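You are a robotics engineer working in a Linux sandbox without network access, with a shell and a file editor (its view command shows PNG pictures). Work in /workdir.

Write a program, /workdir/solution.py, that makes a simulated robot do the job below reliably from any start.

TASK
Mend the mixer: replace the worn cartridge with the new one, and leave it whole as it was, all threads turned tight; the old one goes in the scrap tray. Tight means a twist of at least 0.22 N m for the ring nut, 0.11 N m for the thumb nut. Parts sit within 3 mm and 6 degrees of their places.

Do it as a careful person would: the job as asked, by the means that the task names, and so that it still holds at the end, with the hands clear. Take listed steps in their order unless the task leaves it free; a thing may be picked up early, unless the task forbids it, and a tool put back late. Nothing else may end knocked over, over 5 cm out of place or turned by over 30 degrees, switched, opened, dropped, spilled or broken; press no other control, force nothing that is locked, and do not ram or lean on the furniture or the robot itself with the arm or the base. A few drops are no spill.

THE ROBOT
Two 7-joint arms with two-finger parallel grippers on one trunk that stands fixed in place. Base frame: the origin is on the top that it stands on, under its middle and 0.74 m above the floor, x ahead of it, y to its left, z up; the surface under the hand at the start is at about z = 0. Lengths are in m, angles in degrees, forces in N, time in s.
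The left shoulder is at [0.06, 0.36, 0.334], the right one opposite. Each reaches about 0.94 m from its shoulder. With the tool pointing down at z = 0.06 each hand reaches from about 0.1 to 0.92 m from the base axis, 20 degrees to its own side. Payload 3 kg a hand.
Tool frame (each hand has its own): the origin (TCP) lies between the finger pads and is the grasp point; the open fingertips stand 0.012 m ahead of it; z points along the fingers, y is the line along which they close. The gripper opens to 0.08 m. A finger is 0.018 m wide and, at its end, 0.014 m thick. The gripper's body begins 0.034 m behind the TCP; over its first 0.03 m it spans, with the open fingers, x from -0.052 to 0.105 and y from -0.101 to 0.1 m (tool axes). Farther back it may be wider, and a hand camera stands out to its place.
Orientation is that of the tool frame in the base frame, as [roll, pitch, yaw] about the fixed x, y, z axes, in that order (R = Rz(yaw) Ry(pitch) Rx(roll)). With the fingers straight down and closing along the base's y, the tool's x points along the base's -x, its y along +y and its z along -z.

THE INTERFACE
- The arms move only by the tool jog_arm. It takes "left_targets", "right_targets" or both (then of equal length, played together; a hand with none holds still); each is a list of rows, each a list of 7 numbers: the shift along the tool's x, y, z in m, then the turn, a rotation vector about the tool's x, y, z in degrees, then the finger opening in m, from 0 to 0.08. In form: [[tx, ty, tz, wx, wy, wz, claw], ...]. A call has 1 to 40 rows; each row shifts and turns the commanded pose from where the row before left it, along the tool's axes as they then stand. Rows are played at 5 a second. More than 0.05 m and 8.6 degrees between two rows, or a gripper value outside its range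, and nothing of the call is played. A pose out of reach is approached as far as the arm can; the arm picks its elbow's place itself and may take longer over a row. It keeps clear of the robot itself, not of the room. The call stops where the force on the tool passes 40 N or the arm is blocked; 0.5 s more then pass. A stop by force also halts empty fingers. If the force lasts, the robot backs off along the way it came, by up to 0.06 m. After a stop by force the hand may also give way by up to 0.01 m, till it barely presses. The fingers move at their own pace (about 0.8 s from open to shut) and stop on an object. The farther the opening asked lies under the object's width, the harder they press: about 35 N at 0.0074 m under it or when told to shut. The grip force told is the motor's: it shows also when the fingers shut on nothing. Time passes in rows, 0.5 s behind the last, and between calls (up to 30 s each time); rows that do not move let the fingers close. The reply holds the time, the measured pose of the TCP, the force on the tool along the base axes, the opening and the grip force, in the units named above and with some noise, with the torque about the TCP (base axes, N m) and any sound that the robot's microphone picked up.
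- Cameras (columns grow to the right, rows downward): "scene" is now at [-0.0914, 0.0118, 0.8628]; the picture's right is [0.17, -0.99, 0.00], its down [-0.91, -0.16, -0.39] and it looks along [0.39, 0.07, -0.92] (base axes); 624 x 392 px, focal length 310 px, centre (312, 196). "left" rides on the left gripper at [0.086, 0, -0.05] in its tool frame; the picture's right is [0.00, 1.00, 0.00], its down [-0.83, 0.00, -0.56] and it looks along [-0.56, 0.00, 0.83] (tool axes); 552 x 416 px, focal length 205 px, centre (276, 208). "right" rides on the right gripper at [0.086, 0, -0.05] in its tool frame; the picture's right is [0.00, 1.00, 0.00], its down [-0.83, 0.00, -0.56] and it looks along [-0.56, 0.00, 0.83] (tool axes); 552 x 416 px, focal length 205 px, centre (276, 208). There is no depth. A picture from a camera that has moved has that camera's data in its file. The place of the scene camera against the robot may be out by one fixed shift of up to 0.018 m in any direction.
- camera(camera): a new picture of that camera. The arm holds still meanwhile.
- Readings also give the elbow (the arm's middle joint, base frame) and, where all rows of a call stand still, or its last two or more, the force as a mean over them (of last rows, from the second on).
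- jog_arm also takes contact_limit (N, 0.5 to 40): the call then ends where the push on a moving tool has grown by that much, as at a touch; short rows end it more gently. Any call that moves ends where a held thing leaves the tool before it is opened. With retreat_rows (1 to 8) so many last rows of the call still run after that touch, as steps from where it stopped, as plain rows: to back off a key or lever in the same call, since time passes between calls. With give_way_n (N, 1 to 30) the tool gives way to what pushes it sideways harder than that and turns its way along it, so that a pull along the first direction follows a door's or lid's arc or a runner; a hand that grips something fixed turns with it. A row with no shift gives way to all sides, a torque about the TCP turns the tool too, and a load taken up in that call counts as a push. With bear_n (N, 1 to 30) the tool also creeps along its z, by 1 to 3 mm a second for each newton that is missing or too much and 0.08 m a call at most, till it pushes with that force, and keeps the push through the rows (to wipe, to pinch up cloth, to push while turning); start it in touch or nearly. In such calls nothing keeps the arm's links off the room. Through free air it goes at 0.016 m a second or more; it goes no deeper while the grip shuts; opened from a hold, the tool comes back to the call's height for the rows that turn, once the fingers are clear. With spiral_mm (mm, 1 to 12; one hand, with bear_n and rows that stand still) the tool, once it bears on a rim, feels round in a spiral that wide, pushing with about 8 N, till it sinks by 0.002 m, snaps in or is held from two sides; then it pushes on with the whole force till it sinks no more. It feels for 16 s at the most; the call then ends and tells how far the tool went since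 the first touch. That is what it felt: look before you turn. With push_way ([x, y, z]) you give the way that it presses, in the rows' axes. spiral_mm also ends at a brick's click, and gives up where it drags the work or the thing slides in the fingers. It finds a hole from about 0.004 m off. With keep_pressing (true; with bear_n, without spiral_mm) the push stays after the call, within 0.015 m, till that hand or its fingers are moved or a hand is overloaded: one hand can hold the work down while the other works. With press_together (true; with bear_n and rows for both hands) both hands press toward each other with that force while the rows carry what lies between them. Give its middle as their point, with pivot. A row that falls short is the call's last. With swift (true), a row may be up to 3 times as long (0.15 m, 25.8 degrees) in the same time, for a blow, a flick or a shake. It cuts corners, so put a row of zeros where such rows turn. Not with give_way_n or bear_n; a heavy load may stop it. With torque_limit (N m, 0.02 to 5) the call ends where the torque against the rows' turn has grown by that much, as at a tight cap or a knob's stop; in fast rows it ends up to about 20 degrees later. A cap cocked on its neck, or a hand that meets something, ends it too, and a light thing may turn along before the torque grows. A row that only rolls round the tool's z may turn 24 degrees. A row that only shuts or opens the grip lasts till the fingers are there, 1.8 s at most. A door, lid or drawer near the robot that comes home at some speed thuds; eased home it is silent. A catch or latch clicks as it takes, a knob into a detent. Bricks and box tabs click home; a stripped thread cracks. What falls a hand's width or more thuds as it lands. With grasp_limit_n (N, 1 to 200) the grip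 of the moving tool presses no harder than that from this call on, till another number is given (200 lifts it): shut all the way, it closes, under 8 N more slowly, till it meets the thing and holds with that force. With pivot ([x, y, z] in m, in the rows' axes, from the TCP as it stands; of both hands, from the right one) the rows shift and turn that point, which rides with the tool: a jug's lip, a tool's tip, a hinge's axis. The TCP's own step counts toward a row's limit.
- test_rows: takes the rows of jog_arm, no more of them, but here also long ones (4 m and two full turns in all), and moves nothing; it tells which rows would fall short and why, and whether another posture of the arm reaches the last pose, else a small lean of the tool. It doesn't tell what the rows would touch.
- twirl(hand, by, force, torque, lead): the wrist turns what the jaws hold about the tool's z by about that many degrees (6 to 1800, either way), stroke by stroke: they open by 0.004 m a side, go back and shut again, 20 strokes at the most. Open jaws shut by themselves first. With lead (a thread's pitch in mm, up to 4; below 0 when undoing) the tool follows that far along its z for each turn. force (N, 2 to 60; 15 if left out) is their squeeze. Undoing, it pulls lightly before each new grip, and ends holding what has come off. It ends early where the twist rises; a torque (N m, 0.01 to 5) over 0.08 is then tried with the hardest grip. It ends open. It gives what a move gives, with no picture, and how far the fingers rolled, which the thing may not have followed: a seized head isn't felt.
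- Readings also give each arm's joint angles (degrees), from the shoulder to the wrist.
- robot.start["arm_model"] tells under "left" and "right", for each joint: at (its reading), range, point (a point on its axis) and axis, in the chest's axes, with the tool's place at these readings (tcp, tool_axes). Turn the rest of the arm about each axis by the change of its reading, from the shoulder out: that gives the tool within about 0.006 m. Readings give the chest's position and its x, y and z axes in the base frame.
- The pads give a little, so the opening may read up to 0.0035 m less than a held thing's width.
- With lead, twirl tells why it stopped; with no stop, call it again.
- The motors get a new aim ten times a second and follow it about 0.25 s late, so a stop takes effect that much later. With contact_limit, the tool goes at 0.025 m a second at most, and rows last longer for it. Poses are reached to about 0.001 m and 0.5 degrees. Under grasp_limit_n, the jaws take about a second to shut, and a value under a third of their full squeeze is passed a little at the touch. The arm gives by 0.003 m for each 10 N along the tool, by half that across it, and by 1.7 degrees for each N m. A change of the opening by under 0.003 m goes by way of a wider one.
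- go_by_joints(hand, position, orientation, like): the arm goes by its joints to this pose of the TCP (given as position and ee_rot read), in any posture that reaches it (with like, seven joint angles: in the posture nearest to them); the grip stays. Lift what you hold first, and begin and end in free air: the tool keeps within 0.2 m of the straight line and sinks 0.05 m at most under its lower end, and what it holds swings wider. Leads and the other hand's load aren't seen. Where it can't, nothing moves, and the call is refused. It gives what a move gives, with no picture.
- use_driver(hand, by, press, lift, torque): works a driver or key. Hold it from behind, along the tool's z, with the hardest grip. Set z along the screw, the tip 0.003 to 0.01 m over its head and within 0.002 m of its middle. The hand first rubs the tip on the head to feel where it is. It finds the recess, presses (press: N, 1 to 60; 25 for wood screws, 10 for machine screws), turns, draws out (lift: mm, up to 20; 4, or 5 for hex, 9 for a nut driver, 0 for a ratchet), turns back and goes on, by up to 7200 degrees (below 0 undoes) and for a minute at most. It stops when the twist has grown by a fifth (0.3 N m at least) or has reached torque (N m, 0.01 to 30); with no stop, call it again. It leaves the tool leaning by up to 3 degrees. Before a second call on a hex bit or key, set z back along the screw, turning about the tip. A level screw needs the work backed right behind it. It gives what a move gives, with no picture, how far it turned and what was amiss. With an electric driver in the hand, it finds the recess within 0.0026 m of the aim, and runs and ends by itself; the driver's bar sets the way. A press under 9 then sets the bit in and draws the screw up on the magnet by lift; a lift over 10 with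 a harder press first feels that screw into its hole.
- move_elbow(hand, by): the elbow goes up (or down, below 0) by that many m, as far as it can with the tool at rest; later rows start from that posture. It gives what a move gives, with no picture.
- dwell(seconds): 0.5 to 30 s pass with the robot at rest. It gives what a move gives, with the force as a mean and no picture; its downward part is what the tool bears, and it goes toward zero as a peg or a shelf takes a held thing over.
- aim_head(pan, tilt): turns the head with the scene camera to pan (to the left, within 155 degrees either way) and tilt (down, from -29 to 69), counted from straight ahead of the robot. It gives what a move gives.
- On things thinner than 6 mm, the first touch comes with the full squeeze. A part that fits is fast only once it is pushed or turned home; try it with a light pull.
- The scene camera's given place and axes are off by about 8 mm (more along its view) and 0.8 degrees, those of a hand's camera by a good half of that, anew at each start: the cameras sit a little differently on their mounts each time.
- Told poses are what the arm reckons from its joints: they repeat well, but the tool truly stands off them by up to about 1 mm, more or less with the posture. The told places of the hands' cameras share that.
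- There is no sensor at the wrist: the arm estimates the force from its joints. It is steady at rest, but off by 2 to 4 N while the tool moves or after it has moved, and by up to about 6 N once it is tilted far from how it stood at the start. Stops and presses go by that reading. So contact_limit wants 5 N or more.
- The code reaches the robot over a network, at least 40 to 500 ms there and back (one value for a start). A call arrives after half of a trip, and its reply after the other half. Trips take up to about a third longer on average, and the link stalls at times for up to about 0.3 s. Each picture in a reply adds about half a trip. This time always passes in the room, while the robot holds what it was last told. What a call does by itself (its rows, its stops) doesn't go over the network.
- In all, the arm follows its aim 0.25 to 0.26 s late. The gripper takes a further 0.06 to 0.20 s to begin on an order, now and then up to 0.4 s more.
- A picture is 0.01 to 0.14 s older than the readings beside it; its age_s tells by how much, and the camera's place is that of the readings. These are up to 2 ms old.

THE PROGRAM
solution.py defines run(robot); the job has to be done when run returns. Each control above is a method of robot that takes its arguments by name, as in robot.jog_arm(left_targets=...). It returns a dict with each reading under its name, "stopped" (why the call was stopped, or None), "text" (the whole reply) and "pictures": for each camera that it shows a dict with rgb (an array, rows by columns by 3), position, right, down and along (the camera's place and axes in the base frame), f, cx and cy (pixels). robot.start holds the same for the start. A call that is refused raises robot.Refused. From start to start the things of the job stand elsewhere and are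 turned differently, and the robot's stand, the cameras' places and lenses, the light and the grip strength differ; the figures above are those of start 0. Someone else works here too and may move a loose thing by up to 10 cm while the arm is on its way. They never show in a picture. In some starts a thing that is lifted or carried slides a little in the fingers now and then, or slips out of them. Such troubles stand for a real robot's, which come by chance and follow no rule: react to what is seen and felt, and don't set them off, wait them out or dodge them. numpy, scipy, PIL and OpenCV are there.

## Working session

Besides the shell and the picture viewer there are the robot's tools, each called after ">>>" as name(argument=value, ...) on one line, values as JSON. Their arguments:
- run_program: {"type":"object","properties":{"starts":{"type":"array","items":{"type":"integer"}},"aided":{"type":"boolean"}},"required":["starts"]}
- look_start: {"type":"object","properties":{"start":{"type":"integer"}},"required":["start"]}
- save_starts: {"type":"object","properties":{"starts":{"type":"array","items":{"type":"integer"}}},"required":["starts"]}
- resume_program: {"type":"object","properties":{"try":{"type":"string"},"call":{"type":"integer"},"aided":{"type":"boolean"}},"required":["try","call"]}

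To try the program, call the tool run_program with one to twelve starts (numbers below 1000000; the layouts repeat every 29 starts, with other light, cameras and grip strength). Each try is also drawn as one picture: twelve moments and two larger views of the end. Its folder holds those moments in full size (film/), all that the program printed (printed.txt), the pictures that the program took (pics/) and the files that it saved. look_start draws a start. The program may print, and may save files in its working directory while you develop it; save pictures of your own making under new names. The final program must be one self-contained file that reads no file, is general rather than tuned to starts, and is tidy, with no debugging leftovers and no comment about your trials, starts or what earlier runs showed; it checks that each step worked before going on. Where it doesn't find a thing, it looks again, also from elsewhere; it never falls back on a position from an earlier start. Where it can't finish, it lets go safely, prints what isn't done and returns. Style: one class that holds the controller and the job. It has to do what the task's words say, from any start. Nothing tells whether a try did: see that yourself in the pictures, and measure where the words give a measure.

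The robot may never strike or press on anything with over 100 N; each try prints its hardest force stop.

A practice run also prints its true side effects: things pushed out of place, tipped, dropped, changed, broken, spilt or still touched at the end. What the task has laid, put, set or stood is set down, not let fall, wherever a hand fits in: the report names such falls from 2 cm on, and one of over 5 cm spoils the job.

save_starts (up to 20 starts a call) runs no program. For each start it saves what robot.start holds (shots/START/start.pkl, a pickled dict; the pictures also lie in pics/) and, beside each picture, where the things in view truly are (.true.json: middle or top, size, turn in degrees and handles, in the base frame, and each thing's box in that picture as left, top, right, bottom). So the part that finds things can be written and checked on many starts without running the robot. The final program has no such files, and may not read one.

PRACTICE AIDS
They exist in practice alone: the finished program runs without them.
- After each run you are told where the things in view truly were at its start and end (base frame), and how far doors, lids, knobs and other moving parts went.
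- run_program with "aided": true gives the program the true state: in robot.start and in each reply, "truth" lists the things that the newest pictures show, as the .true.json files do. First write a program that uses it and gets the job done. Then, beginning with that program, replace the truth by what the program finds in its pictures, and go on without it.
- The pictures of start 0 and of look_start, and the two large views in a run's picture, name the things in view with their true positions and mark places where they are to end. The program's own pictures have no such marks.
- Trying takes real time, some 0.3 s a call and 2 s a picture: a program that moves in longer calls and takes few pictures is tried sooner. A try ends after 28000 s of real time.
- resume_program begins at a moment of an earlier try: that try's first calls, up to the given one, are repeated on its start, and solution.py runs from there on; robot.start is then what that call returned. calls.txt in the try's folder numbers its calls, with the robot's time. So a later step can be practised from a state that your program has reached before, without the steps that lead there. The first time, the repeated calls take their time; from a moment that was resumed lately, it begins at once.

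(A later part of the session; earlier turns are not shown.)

```bash
cd /workdir/dev; ls; wc -l see.py job1.py job2.py job3.py; cat see.py
```

```text
b2.py
base.py
build.sh
cal.pkl
cal0.py
cal_new.pkl
cal_old.pkl
data.py
devtail.py
ed.py
final.py
g1.py
geo.py
geo2.py
geo3.py
job1.py
job2.py
job3.py
ov.py
p1.py
p2.py
ref.pkl
rep.sh
res.py
see.py
t_cal.py
t_cal2.py
t_drop.py
t_hand.py
t_hand2.py
t_leaf.py
t_mix.py
t_mix2.py
t_part.py
t_rest.py
t_seat.py
t_tmp.py
v1.py
vis.py
x1.py
  242 see.py
  282 job1.py
  204 job2.py
  390 job3.py
 1118 total
import itertools

import cv2
import numpy as np
from scipy.optimize import least_squares
from scipy.spatial.transform import Rotation

X, Y, Z = LEVEL = np.eye(3)

# A shape is an array of small pieces: point, tangent, the normals of the faces on both sides, kind.
# A piece is an edge (SMOOTH shows only against the background, SHARP always) or a patch of paint.
HIDDEN, SMOOTH, SHARP, HOLE, PLAIN, DARK, RED, BLUE, BRASS, RUST, WHITE, DULL, CHROME = range(-1, 12)
PAINTS = {  # bounds on log brightness, log red/green and log blue/green, less the picture's median
    DARK: ([-9, -0.15, -0.15], [-0.3, 0.12, 0.15]),
    RED: ([-9, 0.4, -0.25], [9, 9, 9]),
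    BLUE: ([-9, -9, 0.12], [9, -0.02, 9]),
    BRASS: ([-9, 0.05, -9], [9, 9, -0.38]),
    RUST: ([-9, 0.07, -0.45], [9, 0.6, -0.1]),
    WHITE: ([0.1, -0.15, -0.2], [9, 0.15, 0.15]),
    DULL: ([-9, -9, -9], [0.2, 9, 9]),
    CHROME: ([-0.9, -0.15, -0.25], [9, 9, 0.15]),
}


def unit(vectors):
    return vectors / (np.linalg.norm(vectors, axis=-1, keepdims=True) + 1e-12)


def spin(axis, degrees):
    return Rotation.from_rotvec(np.multiply(axis, degrees), degrees=True).as_matrix()


def solid(profile, aspect=1.0, power=2, n=32, pitch=4):
    """The shape that a profile sweeps; its rows are (radius, height, edge, paint above) in mm."""
    rows = [profile[0]]
    for a, b in zip(profile, profile[1:]):
        k = int(np.hypot(b[0] - a[0], b[1] - a[1]) / pitch) + 1
        rows += [(*q, HIDDEN, a[3]) for q in np.linspace(a[:2], b[:2], k + 1)[1:-1]] + [b]
    r, z, edge, paint = np.array(rows, float).T
    t = np.arange(n) * 2 * np.pi / n
    outline = np.c_[np.cos(t), np.sin(t)]
    outline *= [1, aspect] / np.linalg.norm(outline, power, axis=1)[:, None]
    v = np.dstack([r[:, None, None] * outline, np.tile(z[:, None], n)]) / 1000
    w = np.roll(v, -1, 1)
    face = unit(np.cross(w[1:] - v[:-1], v[1:] - w[:-1]))
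    groups = [((v + w)[1:-1] / 2, (w - v)[1:-1], face[:-1], face[1:], edge[1:-1]),
              ((v[1:] + v[:-1]) / 2, v[1:] - v[:-1], face, np.roll(face, 1, 1),
               np.where(np.diff(z) > 0, SMOOTH, HIDDEN)),
              (((v + w)[1:] + (v + w)[:-1]) / 4, 0 * face, face, face, paint[:-1])]
    return np.vstack([np.dstack([*g[:4], np.tile(g[4][:, None], n)])[g[4] != HIDDEN].reshape(-1, 13) for g in groups])


def moved(shape, R=LEVEL, p=(0, 0, 0)):
    out = np.c_[(shape[:, :12].reshape(-1, 3) @ R.T).reshape(-1, 12), shape[:, 12]]
    out[:, :3] += p
    return out


def cartridge(body, plastic):
    return solid([(0, 0, HIDDEN, plastic), (12.3, 0, SHARP, plastic), (12.3, 5.4, SHARP, body), (12.3, 32.1, SHARP, body),
                  (9.3, 32.1, HIDDEN, plastic), (9.3, 40.8, SHARP, PLAIN), (3.7, 40.8, HIDDEN, BRASS),
                  (3.7, 68.6, SMOOTH, BRASS), (2.8, 78.6, SMOOTH, PLAIN), (0, 78.6, HIDDEN, PLAIN)], n=24)


def blade(width, thickness, length, height, slope):
    """The lever or the spout: a flat bar that rises along -x."""
    r = thickness / 2
    bar = solid([(r, 19, HIDDEN, CHROME), (0.93 * r, 0.88 * length, SMOOTH, CHROME), (0.55 * r, length, SMOOTH, PLAIN),
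                 (0, length, HIDDEN, PLAIN)], width / thickness, 3, n=24)
    return moved(bar, spin(Y, slope - 90), height / 1000 * Z)


def card(x, y, edge, paint):
    return solid([(0, 0, HIDDEN, PLAIN), (x, 0, min(edge, SMOOTH), PLAIN), (x, 1, edge, paint), (0, 1, HIDDEN, PLAIN)],
                 y / x, 60, 128, x / 7.5)


def dot(y, paint):
    return moved(solid([(4, 22.1, HIDDEN, PLAIN), (2.9, 22.1, HOLE, paint), (0, 22.1, HIDDEN, PLAIN)], n=12), p=y * Y)


NUT, HANDLE, DOME, RING = 'thumb nut', 'handle', 'dome cover', 'ring nut'
WORN, NEW, TRAY, LEAFLET = 'worn cartridge', 'new cartridge', 'scrap tray', 'leaflet'
PLATE, BODY, SPOUT = 'plate', 'body', 'spout'
SHAPES = {
    NUT: solid([(0, 0, HIDDEN, BRASS), (3.8, 0, HOLE, DARK), (12, 0, SMOOTH, DARK), (12.3, 12.1, SMOOTH, DARK),
                (10.3, 16.2, SMOOTH, DARK), (0, 16.2, HIDDEN, PLAIN)]),
    HANDLE: np.vstack([
        solid([(0, 0, HIDDEN, PLAIN), (4.2, 0, SHARP, CHROME), (20, 0, SHARP, CHROME), (20, 17.5, SMOOTH, CHROME),
               (19.5, 22.1, SMOOTH, CHROME), (4.2, 22.1, SHARP, PLAIN), (0, 22.1, HIDDEN, PLAIN)]),
        dot(0.0152, RED), dot(-0.0152, BLUE), blade(24.9, 12.2, 88, 13.6, 5)]),
    DOME: solid([(0, 1.2, HIDDEN, PLAIN), (21.2, 1.2, HOLE, CHROME), (24.2, 0, SHARP, CHROME), (23.7, 27.3, SMOOTH, CHROME),
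                 (22.1, 31, SMOOTH, CHROME), (14.8, 34.7, SMOOTH, CHROME), (10.6, 35.2, HOLE, PLAIN), (0, 35.2, HIDDEN, PLAIN)]),
    RING: solid([(0, 1.2, HIDDEN, PLAIN), (16.4, 1.2, HOLE, BRASS), (20.2, 0, SHARP, BRASS), (20.3, 23.7, SMOOTH, BRASS),
                 (19.9, 24.2, SHARP, BRASS), (9.5, 24.2, HOLE, PLAIN), (0, 24.2, HIDDEN, PLAIN)]),
    WORN: cartridge(RUST, RUST),
    NEW: cartridge(BLUE, PLAIN),
    PLATE: solid([(0, 0, HIDDEN, PLAIN), (54.6, 0, SMOOTH, PLAIN), (54.6, 12.3, SHARP, PLAIN), (0, 12.3, HIDDEN, PLAIN)],
                 1.28, 60, n=96),
    BODY: solid([(27, 12, HIDDEN, PLAIN), (23, 22, HIDDEN, PLAIN), (23, 105, HIDDEN, PLAIN), (16, 105, HIDDEN, PLAIN),
                 (16, 117, HIDDEN, PLAIN), (0, 117, HIDDEN, PLAIN)]),
    SPOUT: blade(32, 12, 123, 70.3, 8),
    TRAY: solid([(0, 0, HIDDEN, PLAIN), (61, 0, SMOOTH, RED), (64.3, 28.5, SMOOTH, RED), (60, 28.5, HIDDEN, RED),
                 (58, 4, HIDDEN, RED), (0, 4, HIDDEN, PLAIN)], 1.155, 16, n=64, pitch=12),
    LEAFLET: np.vstack([moved(card(151, 210, SHARP, WHITE), spin(Y, -62.3), [-0.0225, 0, 0.136]),
                        moved(card(12, 190, HIDDEN, DULL), p=-0.125 * X)]),  # with a strip of bare table before it
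}


def analyse(picture):
    """The picture with its maps: direction and strength of edges (sharp and blurred), and each paint."""
    rgb = picture['rgb'].astype(np.float32)
    root = cv2.GaussianBlur(2 * np.sqrt(rgb / np.median(rgb) + 0.02), (0, 0), 0.8)
    gx, gy = (cv2.Sobel(root, -1, *d, scale=1 / 8) for d in ((1, 0), (0, 1)))
    xx, yy, xy = (gx * gx).mean(2), (gy * gy).mean(2), (gx * gy).mean(2)
    edges = np.dstack([xx - yy, 2 * xy]) / (cv2.dilate(xx + yy, np.ones((3, 3))) + 0.02 ** 2)[..., None]
    log = np.log(cv2.GaussianBlur(rgb, (0, 0), 0.7) + 10)
    colour = np.dstack([log.mean(2), log[..., 0] - log[..., 1], log[..., 2] - log[..., 1]])
    colour -= np.median(colour[::4, ::4], (0, 1))
    paints = {paint: np.clip(np.minimum(colour - low, high - colour).min(2) / 0.1 + 0.5, 0, 1).astype(np.float32)
              for paint, (low, high) in PAINTS.items()}
    return {'edges': edges, 'blurred': cv2.GaussianBlur(edges, (0, 0), 1.5), 'paints': paints,
            'eye': np.array(picture['position']), 'axes': np.array([picture[k] for k in ('right', 'down', 'along')]).T,
            'f': picture['f'], 'centre': np.array([picture['cx'], picture['cy']])}


def remounted(view, mount):
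    """The view with its camera shifted, turned and zoomed by the seven numbers of mount."""
    return {**view, 'eye': view['eye'] + view['axes'] @ mount[:3], 'f': view['f'] * (1 + mount[6]),
            'axes': view['axes'] @ Rotation.from_rotvec(mount[3:6]).as_matrix()}


def project(view, points):
    q = (points - view['eye']) @ view['axes']
    return q[..., :2] / np.maximum(q[..., 2:], 0.005) * view['f'] + view['centre']


def shows(view, point, share=0.9):
    """Whether the point lies within that share of the picture."""
    return np.abs(project(view, point) / view['centre'] - 1).max() < share


def sample(image, pixels):
    return cv2.remap(image, pixels.astype(np.float32), None, cv2.INTER_LINEAR)


def facing(view, shape, R, p):
    """The edges and the patches of a shape that show from the camera, turned by R."""
    ray = unit((view['eye'] - p) @ R - shape[:, :3])
    a, b = (np.einsum('ij,ij->i', shape[:, i:i + 3], ray) for i in (6, 9))
    kind = shape[:, 12]
    edges = np.where(kind == HOLE, a > 0.25, (a * b < 0) | (a > 0) & (kind == SHARP))
    return moved(shape[edges], R), moved(shape[(a > 0) & (kind > PLAIN)], R)


def edge_fit(view, edges, places, layer='edges', sectors=6):
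    """How well the picture's edges run along the shape's on all its sides, for each place."""
    a, b = (project(view, places.mean(0) + edges[:, :3] + half * edges[:, 3:6]) for half in (-0.5, 0.5))
    tx, ty = unit(b - a).T
    m = sample(view[layer], project(view, places[:, None] + edges[:, :3]))
    along = np.maximum(m[..., 0] * (ty * ty - tx * tx) - m[..., 1] * 2 * tx * ty, -0.1)
    weight = np.linalg.norm(b - a, axis=1) * np.where(edges[:, 12] == HOLE, 2, 1) + 1e-9
    order = np.argsort(np.arctan2(*(a - a.mean(0)).T))
    share = weight[order] * sectors / weight.sum()
    members = (np.cumsum(share) - share / 2).astype(int)[:, None] == np.arange(sectors)
    sides = along[:, order] @ (members * share[:, None])
    return np.sqrt(np.maximum(sides, 0) + 0.02).mean(1) ** 2 - 0.02


def paint_fit(view, patches, places):
    """The share of the shape's patches that show their paint, for each place."""
    patches = patches[::len(patches) // 40 + 1 | 1]
    pixels = project(view, places[:, None] + patches[:, :3])
    hits = [sample(view['paints'][paint], pixels[:, patches[:, 12] == paint]) for paint in np.unique(patches[:, 12])]
    return np.hstack(hits).mean(1) if hits else np.ones(len(places))


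def refine(views, shape, R, p, span, shifts=(X, Y), turns=(), swing=5):
    """The best pose within span along the shifts and some swing degrees round the turns: (score, R, p)."""
    middle = shape[:, :3].mean(0)
    pixel = min(np.linalg.norm(p + R @ middle - view['eye']) / view['f'] for view in views)
    count = int(np.clip(span / pixel, 3, 30))
    for _ in range(7):
        steps = np.linspace(-span, span, 2 * count + 1)
        grid = np.array(list(itertools.product(steps, repeat=len(shifts)))) @ np.array(shifts)
        turned = [R] + [spin(axis, angle) @ R for axis in turns for angle in (-swing, swing)]
        poses = [(T, p + (R - T) @ middle) for T in turned]
        fits = [sum(edge_fit(view, facing(view, shape, T, q)[0], q + grid) for view in views) for T, q in poses]
        best = int(np.argmax([fit.max() for fit in fits]))
        R, p = poses[best][0], poses[best][1] + grid[fits[best].argmax()]
        span, count, swing = 0.6 * min(span, 3.3 * pixel), 2, 0.6 * swing
    paint = np.mean([paint_fit(view, facing(view, shape, R, p)[1], p[None]) for view in views])
    return fits[best].max() / len(views) * paint, R, p


def masked(view, solids, outlines):
    """The view without the edges of known things: all within the hull of solids, the hull alone of outlines."""
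    keep = np.ones(view['edges'].shape[:2], np.uint8)
    for number, points in enumerate(solids + outlines):
        points = points[(points - view['eye']) @ view['axes'][:, 2] > 0.02]
        if len(points):
            hull = cv2.convexHull(project(view, points).round().astype(np.int32))
            cv2.polylines(keep, [hull], True, 0, 5)
            if number < len(solids):
                cv2.fillConvexPoly(keep, hull, 0)
    edges = view['edges'] * keep[..., None]
    return {**view, 'edges': edges, 'blurred': cv2.GaussianBlur(edges, (0, 0), 1.5)}


def sweep(view, shape, R, places):
    """The best of the places for the shape turned by R: (rough score, R, p)."""
    edges, patches = facing(view, shape, R, places[len(places) // 2])
    paint = paint_fit(view, patches, places)
    likely = paint > 0.3
    if not likely.any():
        return 0, R, places[0]
    fit = edge_fit(view, edges[::len(edges) // 100 + 1], places[likely], 'blurred') * paint[likely]
    return fit.max(), R, places[likely][fit.argmax()]


def ranked(hits):
    return sorted(hits, key=lambda hit: -hit[0])


def search(view, shape, rests, centre, reach, floor, keep=8, tile=0.08):
    """Poses of the shape within reach of centre, turned like one of rests and lying on floor(places): best first."""
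    found = []
    count = int(np.ceil(2 * reach / tile))
    half = reach / count
    offsets = [-np.r_[R[:2] @ shape[:, :3].mean(0), (shape[:, :3] @ R[2]).min()] for R in rests]
    for shift in itertools.product(np.linspace(half - reach, reach - half, count), repeat=2):
        middle = np.r_[centre[:2] + shift, 0]
        middle[2] = np.nan_to_num(floor(middle[None])[0])
        step = 2.5 * np.linalg.norm(middle - view['eye']) / view['f']
        steps = np.linspace(-half, half, int(2 * half / step) + 2)
        grid = middle + np.array(list(itertools.product(steps, steps, [0])))
        grid[:, 2] = floor(grid)
        grid = grid[np.isfinite(grid[:, 2])]
        if len(grid) and shows(view, middle, 1.25):
            found += [(*sweep(view, shape, R, grid + offset), step) for R, offset in zip(rests, offsets)]
    return ranked(refine([view], shape, R, p, step, turns=[Z] * (len(rests) > 2))
                  for score, R, p, step in ranked(found)[:keep] if score > 0)
```

```bash
cd /workdir/dev; cat job1.py
```

```text
# For each part: the height of its foot when seated, its width, and how far above its foot it is held.
SEAT = {NUT: 0.165, HANDLE: 0.143, DOME: 0.105, RING: 0.1075, WORN: 0.094, NEW: 0.094}
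WIDTH = {NUT: 0.0245, HANDLE: 0.0425, DOME: 0.047, RING: 0.04, WORN: 0.008, NEW: 0.008}
HOLD = {NUT: 0.0145, HANDLE: 0.0145, DOME: 0.0355, RING: 0.028, WORN: 0.056, NEW: 0.056}
# For each thread: its pitch in mm, the squeeze, and the twist that it is turned to. Each takes three turns.
THREADS = {NUT: (1.0, 20, 0.22), RING: (1.5, 25, 0.36)}
# The score from which a thing counts as found.
SURE = {NUT: 0.4, HANDLE: 0.33, DOME: 0.34, RING: 0.3, WORN: 0.23, NEW: 0.22, TRAY: 0.45}
STEM_TOP, SOCKET_TOP = 0.173, 0.117
LEVER = 0.024  # the width of the handle's lever
LOWEST = 0.1402  # with the TCP any lower, the palm meets the cartridge's stem
CEILING = 0.45  # the hand goes over nothing higher
SHOULDER, MIDWAY = np.array([[0.06, -0.36, 0], [0.4, -0.08, 0]])
CAMERA, GAZE = np.array([[0.086, 0, -0.05], [-0.47, 0, 0.88]])  # GAZE: the middle of its view clear of the fingers
WALL = 0.42  # the wall stands so far behind the mixer
TILTS = (0, -15, 15, -30, 30, 50)  # those with which the hand can still reach the table
MARGINS = np.array([0, 0.003, 0.007, 0.014, 0.025])
CELL, CORNER, CELLS = 0.0025, np.array([-0.2, -0.8]), (480, 640)
GROUND = CORNER + CELL * (np.dstack(np.indices(CELLS)) + 0.5)
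# Pillars (x, y to both sides, radius, height) that stand for the head's post and the arms' bases.
ROBOT = ((0, 0, 0.055, 0.13), (-0.04, 0, 0.05, 1), (0.06, 0.36, 0.08, 1), (-0.02, 0.36, 0.085, 0.14), (0.02, 0.31, 0.055, 0.02))
OVERVIEW = np.array([[0.3, -0.1, 0.36, 0, 0], [0.3, 0.1, 0.36, 0, 0], [0.22, 0.05, 0.36, 180, 0],
                     [0.42, 0.15, 0.36, 180, 0], [0.4, -0.1, 0.36, 90, 0], [0.22, 0.15, 0.36, 0, 0]])
TRIES = 6
HEAD = np.vstack([moved(SHAPES[name], p=SEAT[name] * Z) for name in (HANDLE, NUT)])
MIXER = np.vstack([HEAD, SHAPES[PLATE], SHAPES[SPOUT]])


def box(xs, ys, zs, pitch=0.01):
    """Points on the faces of a box."""
    points = np.array(list(itertools.product(*(np.linspace(a, b, int(abs(b - a) / pitch) + 2) for a, b in (xs, ys, zs)))))
    return points[((points == points.min(0)) | (points == points.max(0))).any(1)]


PALM = np.vstack([box((-0.032, 0.032), (-0.101, 0.101), (-0.034, -0.1)),
                  box((-0.053, 0.06), (-0.045, 0.045), (-0.045, -0.1)),
                  box((0.06, 0.105), (-0.045, 0.045), (-0.055, -0.1)),
                  box((-0.05, 0.05), (-0.05, 0.05), (-0.1, -0.26), 0.02)])
FINGER = np.vstack([box((-0.009, 0.009), (0, 0.014), (0.012, -0.01), 0.005),
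                    box((-0.011, 0.011), (0.005, 0.032), (-0.01, -0.034))])
WRIST = box((-0.06, 0.06), (-0.06, 0.06), (-0.07, -0.06), 0.02)


# A pose of the hand is (x, y, z, yaw, tilt). At yaw 0 its camera is on the side of -x; tilt raises the camera.
def frame(pose):
    return spin(Z, pose[3]) @ np.diag([-1, 1, -1]) @ spin(Y, pose[4])


def raised(pose, by):
    return np.add(pose, [0, 0, by, 0, 0])


def fingers(opening):
    return [(FINGER + opening / 2 * Y) * [1, side, 1] for side in (-1, 1)]


def wrapped(degrees):
    return (degrees + 180) % 360 - 180


def heading(vector):
    return np.degrees(np.arctan2(vector[1], vector[0]))


def lean(R):
    return np.degrees(np.arccos(np.clip(R[2, 2], -1, 1)))


def apart(a, b):
    return np.hypot(a[0] - b[0], a[1] - b[1])


def windings(place, yaws):
    """Those yaws, give or take a full turn, that the wrist can take at this place."""
    return [yaw + turn for yaw in yaws for turn in (-360, 0, 360) if -95 < yaw + turn - heading(place - SHOULDER) < 185]


def strain(pose):
    """How far the wrist is outside the ring round the shoulder in which the arm moves freely."""
    return max(abs(apart(pose[:3] - 0.21 * frame(pose)[:, 2], SHOULDER) - 0.53) - 0.2, 0)


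def cells(points):
    return tuple(np.clip((points[:, :2] - CORNER) / CELL, 0, np.subtract(CELLS, 1)).astype(int).T)


def points(name, R, p):
    return SHAPES[name][SHAPES[name][:, 12] != DULL, :3] @ R.T + p


def middle(name, R, p):
    return points(name, R, p).mean(0)


def flipped(name, R):
    return name == HANDLE and lean(R) > 150


def rests(name):
    """The ways in which a thing can lie on the table."""
    if name in (TRAY, LEAFLET):
        return [spin(Z, yaw) for yaw in (range(0, 180, 8) if name == TRAY else range(-40, 41, 2))]
    if name == HANDLE:
        return [spin(Z, yaw) @ spin(X, roll) for roll in (0, 180, 90, -90) for yaw in range(0, 360, 10)]
    lying = [spin(Z, yaw) @ spin(Y, 90) for yaw in range(0, 360, 15)]
    return [LEVEL] + lying + [spin(X, 180)] * (name not in (WORN, NEW))


class Mender:
    """Replaces the mixer's cartridge with the right arm. A step that fails raises RuntimeError and is tried again."""

    def __init__(self, robot):
        self.robot, self.now = robot, robot.start
        self.claw = self.opening = 0.08  # the opening now asked for, and the one that frees the part at hand
        self.mount = np.zeros(7)  # correction to the told place of the hand's camera
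        self.axis, self.yaw = None, 0.0  # where the mixer stands
        self.things = {}  # name: (R, p) of all that is not in the hand
        self.unsure = set()  # things whose pose is only a guess
        self.misses = []  # places where the thing now sought was looked or felt for in vain
        self.held, self.grip, self.gap = None, None, 0.0  # the part in the hand, its (R, p) in the tool's frame
        self.fixed = np.zeros(CELLS, np.float32)
        self.relief = None
        self.heard = ''

    # The arm

    def call(self, control, **arguments):
        """Works a control and returns why it stopped, or ''."""
        try:
            self.now = getattr(self.robot, control)(**arguments)
        except self.robot.Refused as refusal:
            raise RuntimeError(f'{control} was refused: {refusal}')
        stop = self.now['stopped'] or ''
        self.heard += str(self.now.get('heard') or '')
        if self.held and ('left the tool' in stop or self.now['right_finger_gap'] < self.gap / 2):
            name = self.forget()
            self.things[name] = LEVEL, self.tool()[1] * [1, 1, 0]
            self.unsure.add(name)
            self.call('dwell', seconds=2)
            raise RuntimeError(f'the {name} slipped out of the fingers')
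        return stop

    def tool(self):
        R = Rotation.from_euler('xyz', self.now['right_ee_rot'], degrees=True).as_matrix()
        return R, np.array(self.now['right_position'])

    def pose(self):
        R, p = self.tool()
        rough = heading(p - SHOULDER) - self.now['right_joint angles'][6]
        return np.r_[p, rough + wrapped(heading(R[:, 1]) - 90 - rough), np.degrees(np.arctan2(R[2, 0], -R[2, 2]))]

    def rows(self, way, step=0.03, swing=8):
        (R, p), rows = self.tool(), []
        for pose in way:
            shift, turn = pose[:3] - p, Rotation.from_matrix(R.T @ frame(pose)).as_rotvec(degrees=True)
            count = int(max(np.linalg.norm(shift) / step, np.linalg.norm(turn) / swing)) + 1
            rows += [np.r_[spin(turn, -i / count) @ R.T @ shift, turn] / count for i in range(count)]
            R, p = frame(pose), pose[:3]
        return rows

    def targets(self, rows):
        return [[*map(float, row), self.claw] for row in rows]

    def play(self, rows, **limits):
        for first in range(0, len(rows), 40):
            stop = self.call('jog_arm', right_targets=self.targets(rows[first:first + 40]), **limits)
            if stop:
                return stop
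        return ''

    def jaws(self, opening):
        self.claw = float(opening)
        self.play([np.zeros(6)])

    def rise(self, to, step=0.03, **limits):
        """Moves straight up or down to that height and returns why it stopped, or ''."""
        R, p = self.tool()
        count = int(abs(to - p[2]) / step) + 1
        return self.play([np.r_[R[2] * (to - p[2]) / count, 0, 0, 0]] * count, **limits)

    def follow(self, way):
        """Goes through free air along these poses and trims the hand onto the last."""
        still = [np.zeros(6)] * 2
        stop = self.play(self.rows(way) + still)
        for _ in range(2):
            error = np.sum(self.rows(way[-1:]), 0)
            if stop or np.abs(error[:3]).max() < 0.0005 and np.abs(error[3:]).max() < 0.4:
                break
            stop = self.play([0.8 * row for row in self.rows(way[-1:])] + still[1:])
        if stop or np.linalg.norm(self.tool()[1] - way[-1][:3]) > 0.004:
            raise RuntimeError(f'the hand did not arrive: {stop or "it fell short"}')

    def reaches(self, way):
        way = way[::-(len(way) // 38 + 1)][::-1]
        try:
            reply = self.robot.test_rows(right_targets=self.targets(self.rows(way, 4, 180)))
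        except self.robot.Refused:
            return False
        return 'every row is in reach' in reply['text']

    # The room

    def chart(self, things, *clouds):
        """Maps the heights of the things and of any further points, widened by each of the margins."""
        heights = np.zeros(CELLS, np.float32)
        cloud = np.vstack([points(name, *pose) for name, pose in things.items()] + list(clouds))
        np.maximum.at(heights, cells(cloud), cloud[:, 2])
        heights = np.maximum(cv2.morphologyEx(heights, cv2.MORPH_CLOSE, np.ones((9, 9))), self.fixed)
        self.relief = []
        for margin in MARGINS:
            disc = cv2.getStructuringElement(cv2.MORPH_ELLIPSE, (2 * round(margin / CELL) + 1,) * 2)
            self.relief.append(cv2.dilate(heights + np.minimum(heights / 5, float(margin)), disc))
        self.relief = np.array(self.relief)

    def others(self, name):
        return {other: pose for other, pose in self.things.items() if other != name}

    def wall_off(self, where, height):
        self.fixed[where] = np.maximum(self.fixed[where], height)

    def floor(self, places):
        """The height of the table, plate or tray under the places; NaN where nothing can lie."""
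        heights = self.relief[0][cells(places)]
        return np.where((self.fixed[cells(places)] > 0) | (places[:, 0] < -0.1), np.nan, heights * (heights < 0.015))

    def outline(self, opening):
        """Points on the hand and its load, in the tool's frame."""
        return np.vstack([PALM, *fingers(opening)] + ([points(self.held, *self.grip)[::3]] if self.held else []))

    def sunk(self, pose, outline):
        """How far the hand in this pose would have to rise to clear the chart, for each of the margins."""
        R, p = frame(pose), pose[:3]
        inward = unit(R[:, :2] @ R[:, :2].T @ unit((SHOULDER - p) * [1, 1, 0]))
        cloud = np.vstack([outline @ R.T, WRIST + 0.088 * inward - 0.21 * R[:, 2]]) + p
        return (self.relief[(slice(None), *cells(cloud))] - cloud[:, 2]).max(1)

    def clearance(self, pose, outline):
        return MARGINS[self.sunk(pose, outline) <= 0].max(initial=0)

    def route(self, stops, cruise):
        """Poses that lead through the stops, rising over what is in the way; None if that is too high."""
        line = [self.pose()]
        for stop in stops:
            change = stop - line[-1]
            count = int(max(np.hypot(*change[:2]) / 0.028, np.hypot(*change[3:]) / 7.8)) + 1
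            line += list(np.linspace(line[-1], stop, count + 1)[1:])
        outline = self.outline(max(self.claw, self.now['right_finger_gap']))
        need = np.array([np.maximum(pose[2] + self.sunk(pose, outline) + 0.014, cruise) for pose in line])
        if need[1:, 0].max() > CEILING:
            return None
        need = np.where(need < CEILING, need, cruise).max(1)
        need = np.maximum(need[:-1], need[1:])
        climb, descent = np.maximum.accumulate(np.r_[line[0][2], need]), np.maximum.accumulate(np.r_[line[-1][2], need[::-1]])
        way = [line[0]]
        for a, b, level in zip(line, line[1:], np.minimum(climb[1:], descent[:0:-1])):
            way += [raised(a, level - a[2])] * int(abs(level - way[-1][2]) > 1e-4) + [raised(b, level - b[2])]
        return way[1:] + [line[-1]]

    def approach(self, goals, short=0.0):
        """Goes to that much above the first of the goals that is in reach, and returns its number, or None."""
        self.chart(self.things)
        failed = []
        for number, goal in enumerate(goals):
            if failed.count(tuple(goal[3:])) > 1 or len(failed) > 40:
                continue
            above = raised(goal, short)
            detour = [np.r_[MIDWAY, self.pose()[3:]], np.r_[MIDWAY, goal[3:]]]
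            for stops, cruise in (([above], 0.12), ([above], 0.05), (detour + [above], 0.12)):
                way = self.route(stops, cruise)
                if way and self.reaches(way + [goal]):
                    self.follow(way)
                    return number
            failed.append(tuple(goal[3:]))
        return None

    def travel(self, goals, short=0.0):
        number = self.approach(goals, short)
        if number is None:
            raise RuntimeError('the hand finds no way there')
        return goals[number]
```

```bash
cd /workdir/dev; cat job2.py
```

```text
    # The eye

    def look(self):
        picture = self.robot.camera(camera='right')['pictures']['right']
        R, p = self.tool()
        hand = fingers(self.now['right_finger_gap']) + ([points(self.held, *self.grip)] if self.held else [])
        return {**remounted(analyse(picture), self.mount), 'hand': [piece @ R.T + p for piece in hand]}

    def uncluttered(self, view, name):
        known = {other: points(other, *pose) for other, pose in self.others(name).items() if other not in self.unsure}
        outlines = [known.pop(flat) for flat in (PLATE, TRAY) if flat in known]
        return masked(view, view['hand'] + list(known.values()), outlines)

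    def hidden(self, eye, point):
        ray = np.linspace(eye, point, 80)[:-2]
        return (self.relief[0][cells(ray)] > ray[:, 2] + 0.002).any()

    def look_at(self, name, point, height, yaw):
        """Looks down at the point from about that height and yaw, where nothing else hides it."""
        self.chart(self.others(name))
        distance = apart(point, SHOULDER)
        place = point + unit((point - SHOULDER) * [1, 1, 0]) * (np.clip(distance, 0.38, 0.74) - distance)
        outline, stands = self.outline(self.claw), []
        yaws = windings(place, self.yaw + np.arange(0, 360, 30))
        for turn, (back, tilt) in itertools.product(yaws, ((0, 0), (0.06, 0), (0, -20), (0.1, -20))):
            pose = np.r_[place[:2] - back * spin(Z, turn)[:2, 0], height, turn, tilt]
            pose = raised(pose, max(self.sunk(pose, outline)[-1] + 0.014, 0))
            eye = pose[:3] + frame(pose) @ CAMERA
            askew = max(0.91 - unit(point - eye) @ frame(pose) @ GAZE, 0)
            effort = abs(wrapped(turn - yaw)) / 1000 + back + pose[2] - tilt / 300 + 5 * strain(pose)
            stands.append((effort + 3 * askew + self.hidden(eye, point), pose))
        self.approach([pose for _, pose in sorted(stands, key=lambda stand: stand[0]) if pose[2] < CEILING])
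        return self.look()

    def on_mixer(self, p):
        return apart(p, self.axis) < 0.02 and p[2] > 0.06

    def worth(self, name, hit):
        """The score of a hit, scaled so that 1 counts as found; on the mixer much of a part is hidden."""
        return hit[0] / SURE[name] * (1.3 if self.on_mixer(hit[2]) else 1)

    def promise(self, name, hit):
        """The worth of a hit, less for each time that the thing was missed there."""
        return self.worth(name, hit) * 0.7 ** sum(apart(middle(name, *hit[1:]), place) < 0.03 for place in self.misses)

    def miss(self, name):
        self.unsure.add(name)
        self.misses.append(middle(name, *self.things[name]))

    def sighting(self, name, view):
        return refine([view], SHAPES[name], *self.things[name], 0.005, turns=[Z] * (name in (HANDLE, TRAY)))

    def glimpsed(self, name, view):
        return self.worth(name, self.sighting(name, view)) > 0.6

    def recheck(self, name, view, worth=0.7):
        """Whether the thing shows where it is thought to be; its pose is then corrected."""
        hit = self.sighting(name, view)
        if self.worth(name, hit) > worth:
            self.things[name] = hit[1:]
        return self.worth(name, hit) > worth

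    def refresh(self, view):
        """Follows the loose things that someone has moved; returns whether there was one."""
        self.chart(self.things)
        changed = False
        for name, (R, p) in list(self.things.items()):
            top = np.r_[middle(name, R, p)[:2], points(name, R, p)[:, 2].max()]
            if name not in SURE or name in self.unsure or self.on_mixer(p) or lean(R) > 8:
                continue
            if not shows(view, top) or self.hidden(view['eye'], top) or self.glimpsed(name, view):
                continue
            level = [T for T in rests(name) if lean(T) < 1]
            hits = search(self.uncluttered(view, name), SHAPES[name], level, top, 0.12, self.floor)
            if hits and self.worth(name, hits[0]) > 0.9:
                self.things[name], changed = hits[0][1:], True
        return changed

    def candidates(self, name, view, centre, reach):
        """Poses in which the thing may show, on the table or on the mixer: best first."""
        self.chart(self.others(name))
        hits = search(self.uncluttered(view, name), SHAPES[name], rests(name), centre, reach, self.floor, keep=12)
        if name in SEAT and apart(centre, self.axis) < reach and shows(view, self.axis + 0.14 * Z):
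            places = self.axis + np.arange(SEAT[name], 0.18, 0.002)[:, None] * Z
            _, R, p = ranked(sweep(view, SHAPES[name], R, places) for R in rests(name) if lean(R) < 1)[0]
            hits.append(refine([view], SHAPES[name], R, p, 0.003, LEVEL, LEVEL))
        return sorted(hits, key=lambda hit: -self.promise(name, hit))

    def examine(self, name, R, p):
        """Looks closely and returns whether two views agree that the thing is there; its pose is then noted."""
        self.things[name], centre, mounted = (R, p), middle(name, R, p), self.on_mixer(p)
        views, hits = [], []
        for turn in (0, 120, 120):
            view = self.look_at(name, centre, 0.21 if name == TRAY or mounted else 0.11, self.pose()[3] + turn)
            hits += [hit for hit in self.candidates(name, view, centre, 0.03) if self.on_mixer(hit[2]) == mounted][:4]
            views.append(view if mounted else self.uncluttered(view, name))
            fits = [refine([other, views[-1]], SHAPES[name], *hit[1:], 0.004, LEVEL, LEVEL, 8)
                    for other in views[:-1] for hit in hits]
            fits = [fit for fit in fits if self.worth(name, fit) > 1]
            if fits:
                break
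        else:
            self.miss(name)
            return False
        _, R, p = ranked(fits)[0]
        if lean(R) < 6 and abs(p[2] - self.floor(p[None])[0]) < 0.003:
            _, R, p = refine(views, SHAPES[name], spin(Z, heading(R[:, 0])), np.r_[p[:2], self.floor(p[None])], 0.002)
        self.things[name] = R, p
        self.unsure.discard(name)
        return True

    def locate(self, name):
        """Finds a thing where it was, else round there, else anywhere on the table."""
        guess, yaw = middle(name, *self.things[name]) + 0.01 * Z, self.pose()[3]
        looks = [(guess, 0.22, 0, 0.16), (guess, 0.26, 180, 0.24)]
        table = [np.array([x, y, 0.02]) for x in (0.12, 0.38, 0.62) for y in (-0.5, -0.2, 0.1, 0.4)]
        looks += [(place, 0.3, turn, 0.22) for turn in (0, 150) for place in sorted(table, key=lambda q: apart(q, guess))]
        for centre, height, turn, reach in looks:
            view = self.look_at(name, centre, height, yaw + turn)
            if name not in self.unsure and self.recheck(name, view):
                self.refresh(view)
                return
            self.unsure.add(name)
            for hit in self.candidates(name, view, centre, reach):
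                if self.promise(name, hit) > 0.75 and self.examine(name, *hit[1:]):
                    return
        self.misses = []
        raise RuntimeError(f'the {name} is nowhere to be seen')

    def find_mixer(self, view):
        """Poses of the whole mixer under each thing that looks like its thumb nut."""
        near = np.array(list(itertools.product((-0.004, 0, 0.004), (-0.004, 0, 0.004), [-SEAT[NUT]])))
        shape, hits = MIXER[MIXER[:, 12] != CHROME], []
        for _, _, p in search(view, SHAPES[NUT], [LEVEL], 0.35 * X, 0.4, lambda places: 0 * places[:, 0] + SEAT[NUT], 5):
            _, R, p = ranked(sweep(view, shape, spin(Z, yaw), p + near) for yaw in range(0, 360, 6))[0]
            hits.append(refine([view], shape, R, p, 0.006, turns=[Z], swing=3))
        return hits

    def find(self, name, views, centre, reach):
        """The hit for a thing that the views agree on best."""
        self.chart(self.others(name))
        hits = [hit for view in views for hit in search(view, SHAPES[name], rests(name), centre, reach, self.floor, 5)[:2]]
        support = [sum(refine([view], SHAPES[name], R, p, 0.008)[0] for view in views if shows(view, middle(name, R, p)))
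                   for _, R, p in hits]
        return hits[int(np.argmax(support))] if hits else (0, LEVEL, centre)

    def place_mixer(self, axis, yaw):
        self.axis, self.yaw = np.r_[axis[:2], 0], yaw
        for name in (PLATE, BODY, SPOUT, WORN, RING, DOME, HANDLE, NUT):
            self.things[name] = spin(Z, yaw), self.axis + SEAT.get(name, 0) * Z

    def calibrate(self, views):
        """Finds the mixer's axis and the camera's true mount together, from views all round the mixer."""
        targets = ((HEAD, np.array([[0, 0.015, 0.17], [0, -0.015, 0.17], [-0.03, 0, 0.165], [0.01, 0, 0.175]]), 1.0),
                   (SHAPES[PLATE], np.array(list(itertools.product((-0.04, 0.04), (-0.05, 0.05), [0.012]))), 0.7))

        def errors(x, marks):
            placed = [(view, corners @ spin(Z, x[9]).T + [*x[7:9], 0], *rest) for view, corners, *rest in marks]
            misses = [weight * (project(remounted(view, x[:7]), corners) - pixels) for view, corners, pixels, weight in placed]
            return np.r_[np.ravel(misses), x[:7] / np.repeat([0.01, 0.02], [3, 4])]

        x = np.r_[np.zeros(7), self.axis[:2], self.yaw]
        for span in (0.02, 0.005, 0.002, 0.002):
            marks = []
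            for view, (shape, corners, weight) in itertools.product(views, targets):
                trial, edges = remounted(view, x[:7]), shape[shape[:, 12] < PLAIN]
                score, R, p = refine([trial], edges, spin(Z, x[9]), np.r_[x[7:9], 0], span, turns=[Z], swing=1.5)
                if score > 0.2:
                    marks.append((view, corners, project(trial, corners @ R.T + p), weight))
            x = least_squares(errors, x, loss='cauchy', f_scale=0.7, x_scale=[0.01] * 9 + [0.6], args=(marks,)).x
        if len(marks) < 9 or np.median(np.abs(errors(x, marks))) > 0.6:
            raise RuntimeError('the views of the mixer do not agree')
        self.mount = x[:7]
        self.place_mixer(x[7:9], x[9])

    def survey(self):
        """Finds the mixer, the leaflet behind it, the tray and the new cartridge."""
        self.mount, self.fixed[:], views, hits = np.zeros(7), 0, [], []
        for x, y, radius, height in ROBOT:
            self.wall_off(np.hypot(GROUND[..., 0] - x, np.abs(GROUND[..., 1]) - y) < radius, height)
        self.rise(0.36)
        for stand in OVERVIEW:
            self.follow(list(np.linspace(self.pose(), stand, 4)[1:]))
            views.append(self.look())
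            hits = ranked(hits + self.find_mixer(views[-1]))
            if len(views) >= 3 and hits and hits[0][0] > 0.22:
                break
        if not hits:
            raise RuntimeError('the mixer is nowhere to be seen')
        self.place_mixer(hits[0][2], heading(hits[0][1][:, 0]))
        self.things[LEAFLET] = self.find(LEAFLET, views, self.axis + 0.24 * X, 0.28)[1:]
        for turn, height in ((180, 0.27), (180, 0.21), (90, 0.21), (0, 0.21), (0, 0.27)):
            views.append(self.look_at(None, self.axis + 0.19 * Z, height, self.yaw + turn))
        self.calibrate(views)
        views = [remounted(view, self.mount) for view in views]
        R, p = self.things[LEAFLET] = self.find(LEAFLET, views, self.things[LEAFLET][1], 0.05)[1:]
        self.wall_off((np.abs((GROUND - p[:2]) @ R[:2, :2] - [0.2, 0]) < [0.16, 0.215]).all(2), 0.27)
        self.wall_off(GROUND[..., 0] > self.axis[0] + WALL, 1)
        for name in (TRAY, NEW):
            hit = self.find(name, [self.uncluttered(view, name) for view in views[:4]], 0.35 * X, 0.44)
            self.things[name] = hit[1:]
            if self.worth(name, hit) < 0.75:
                self.locate(name)
```

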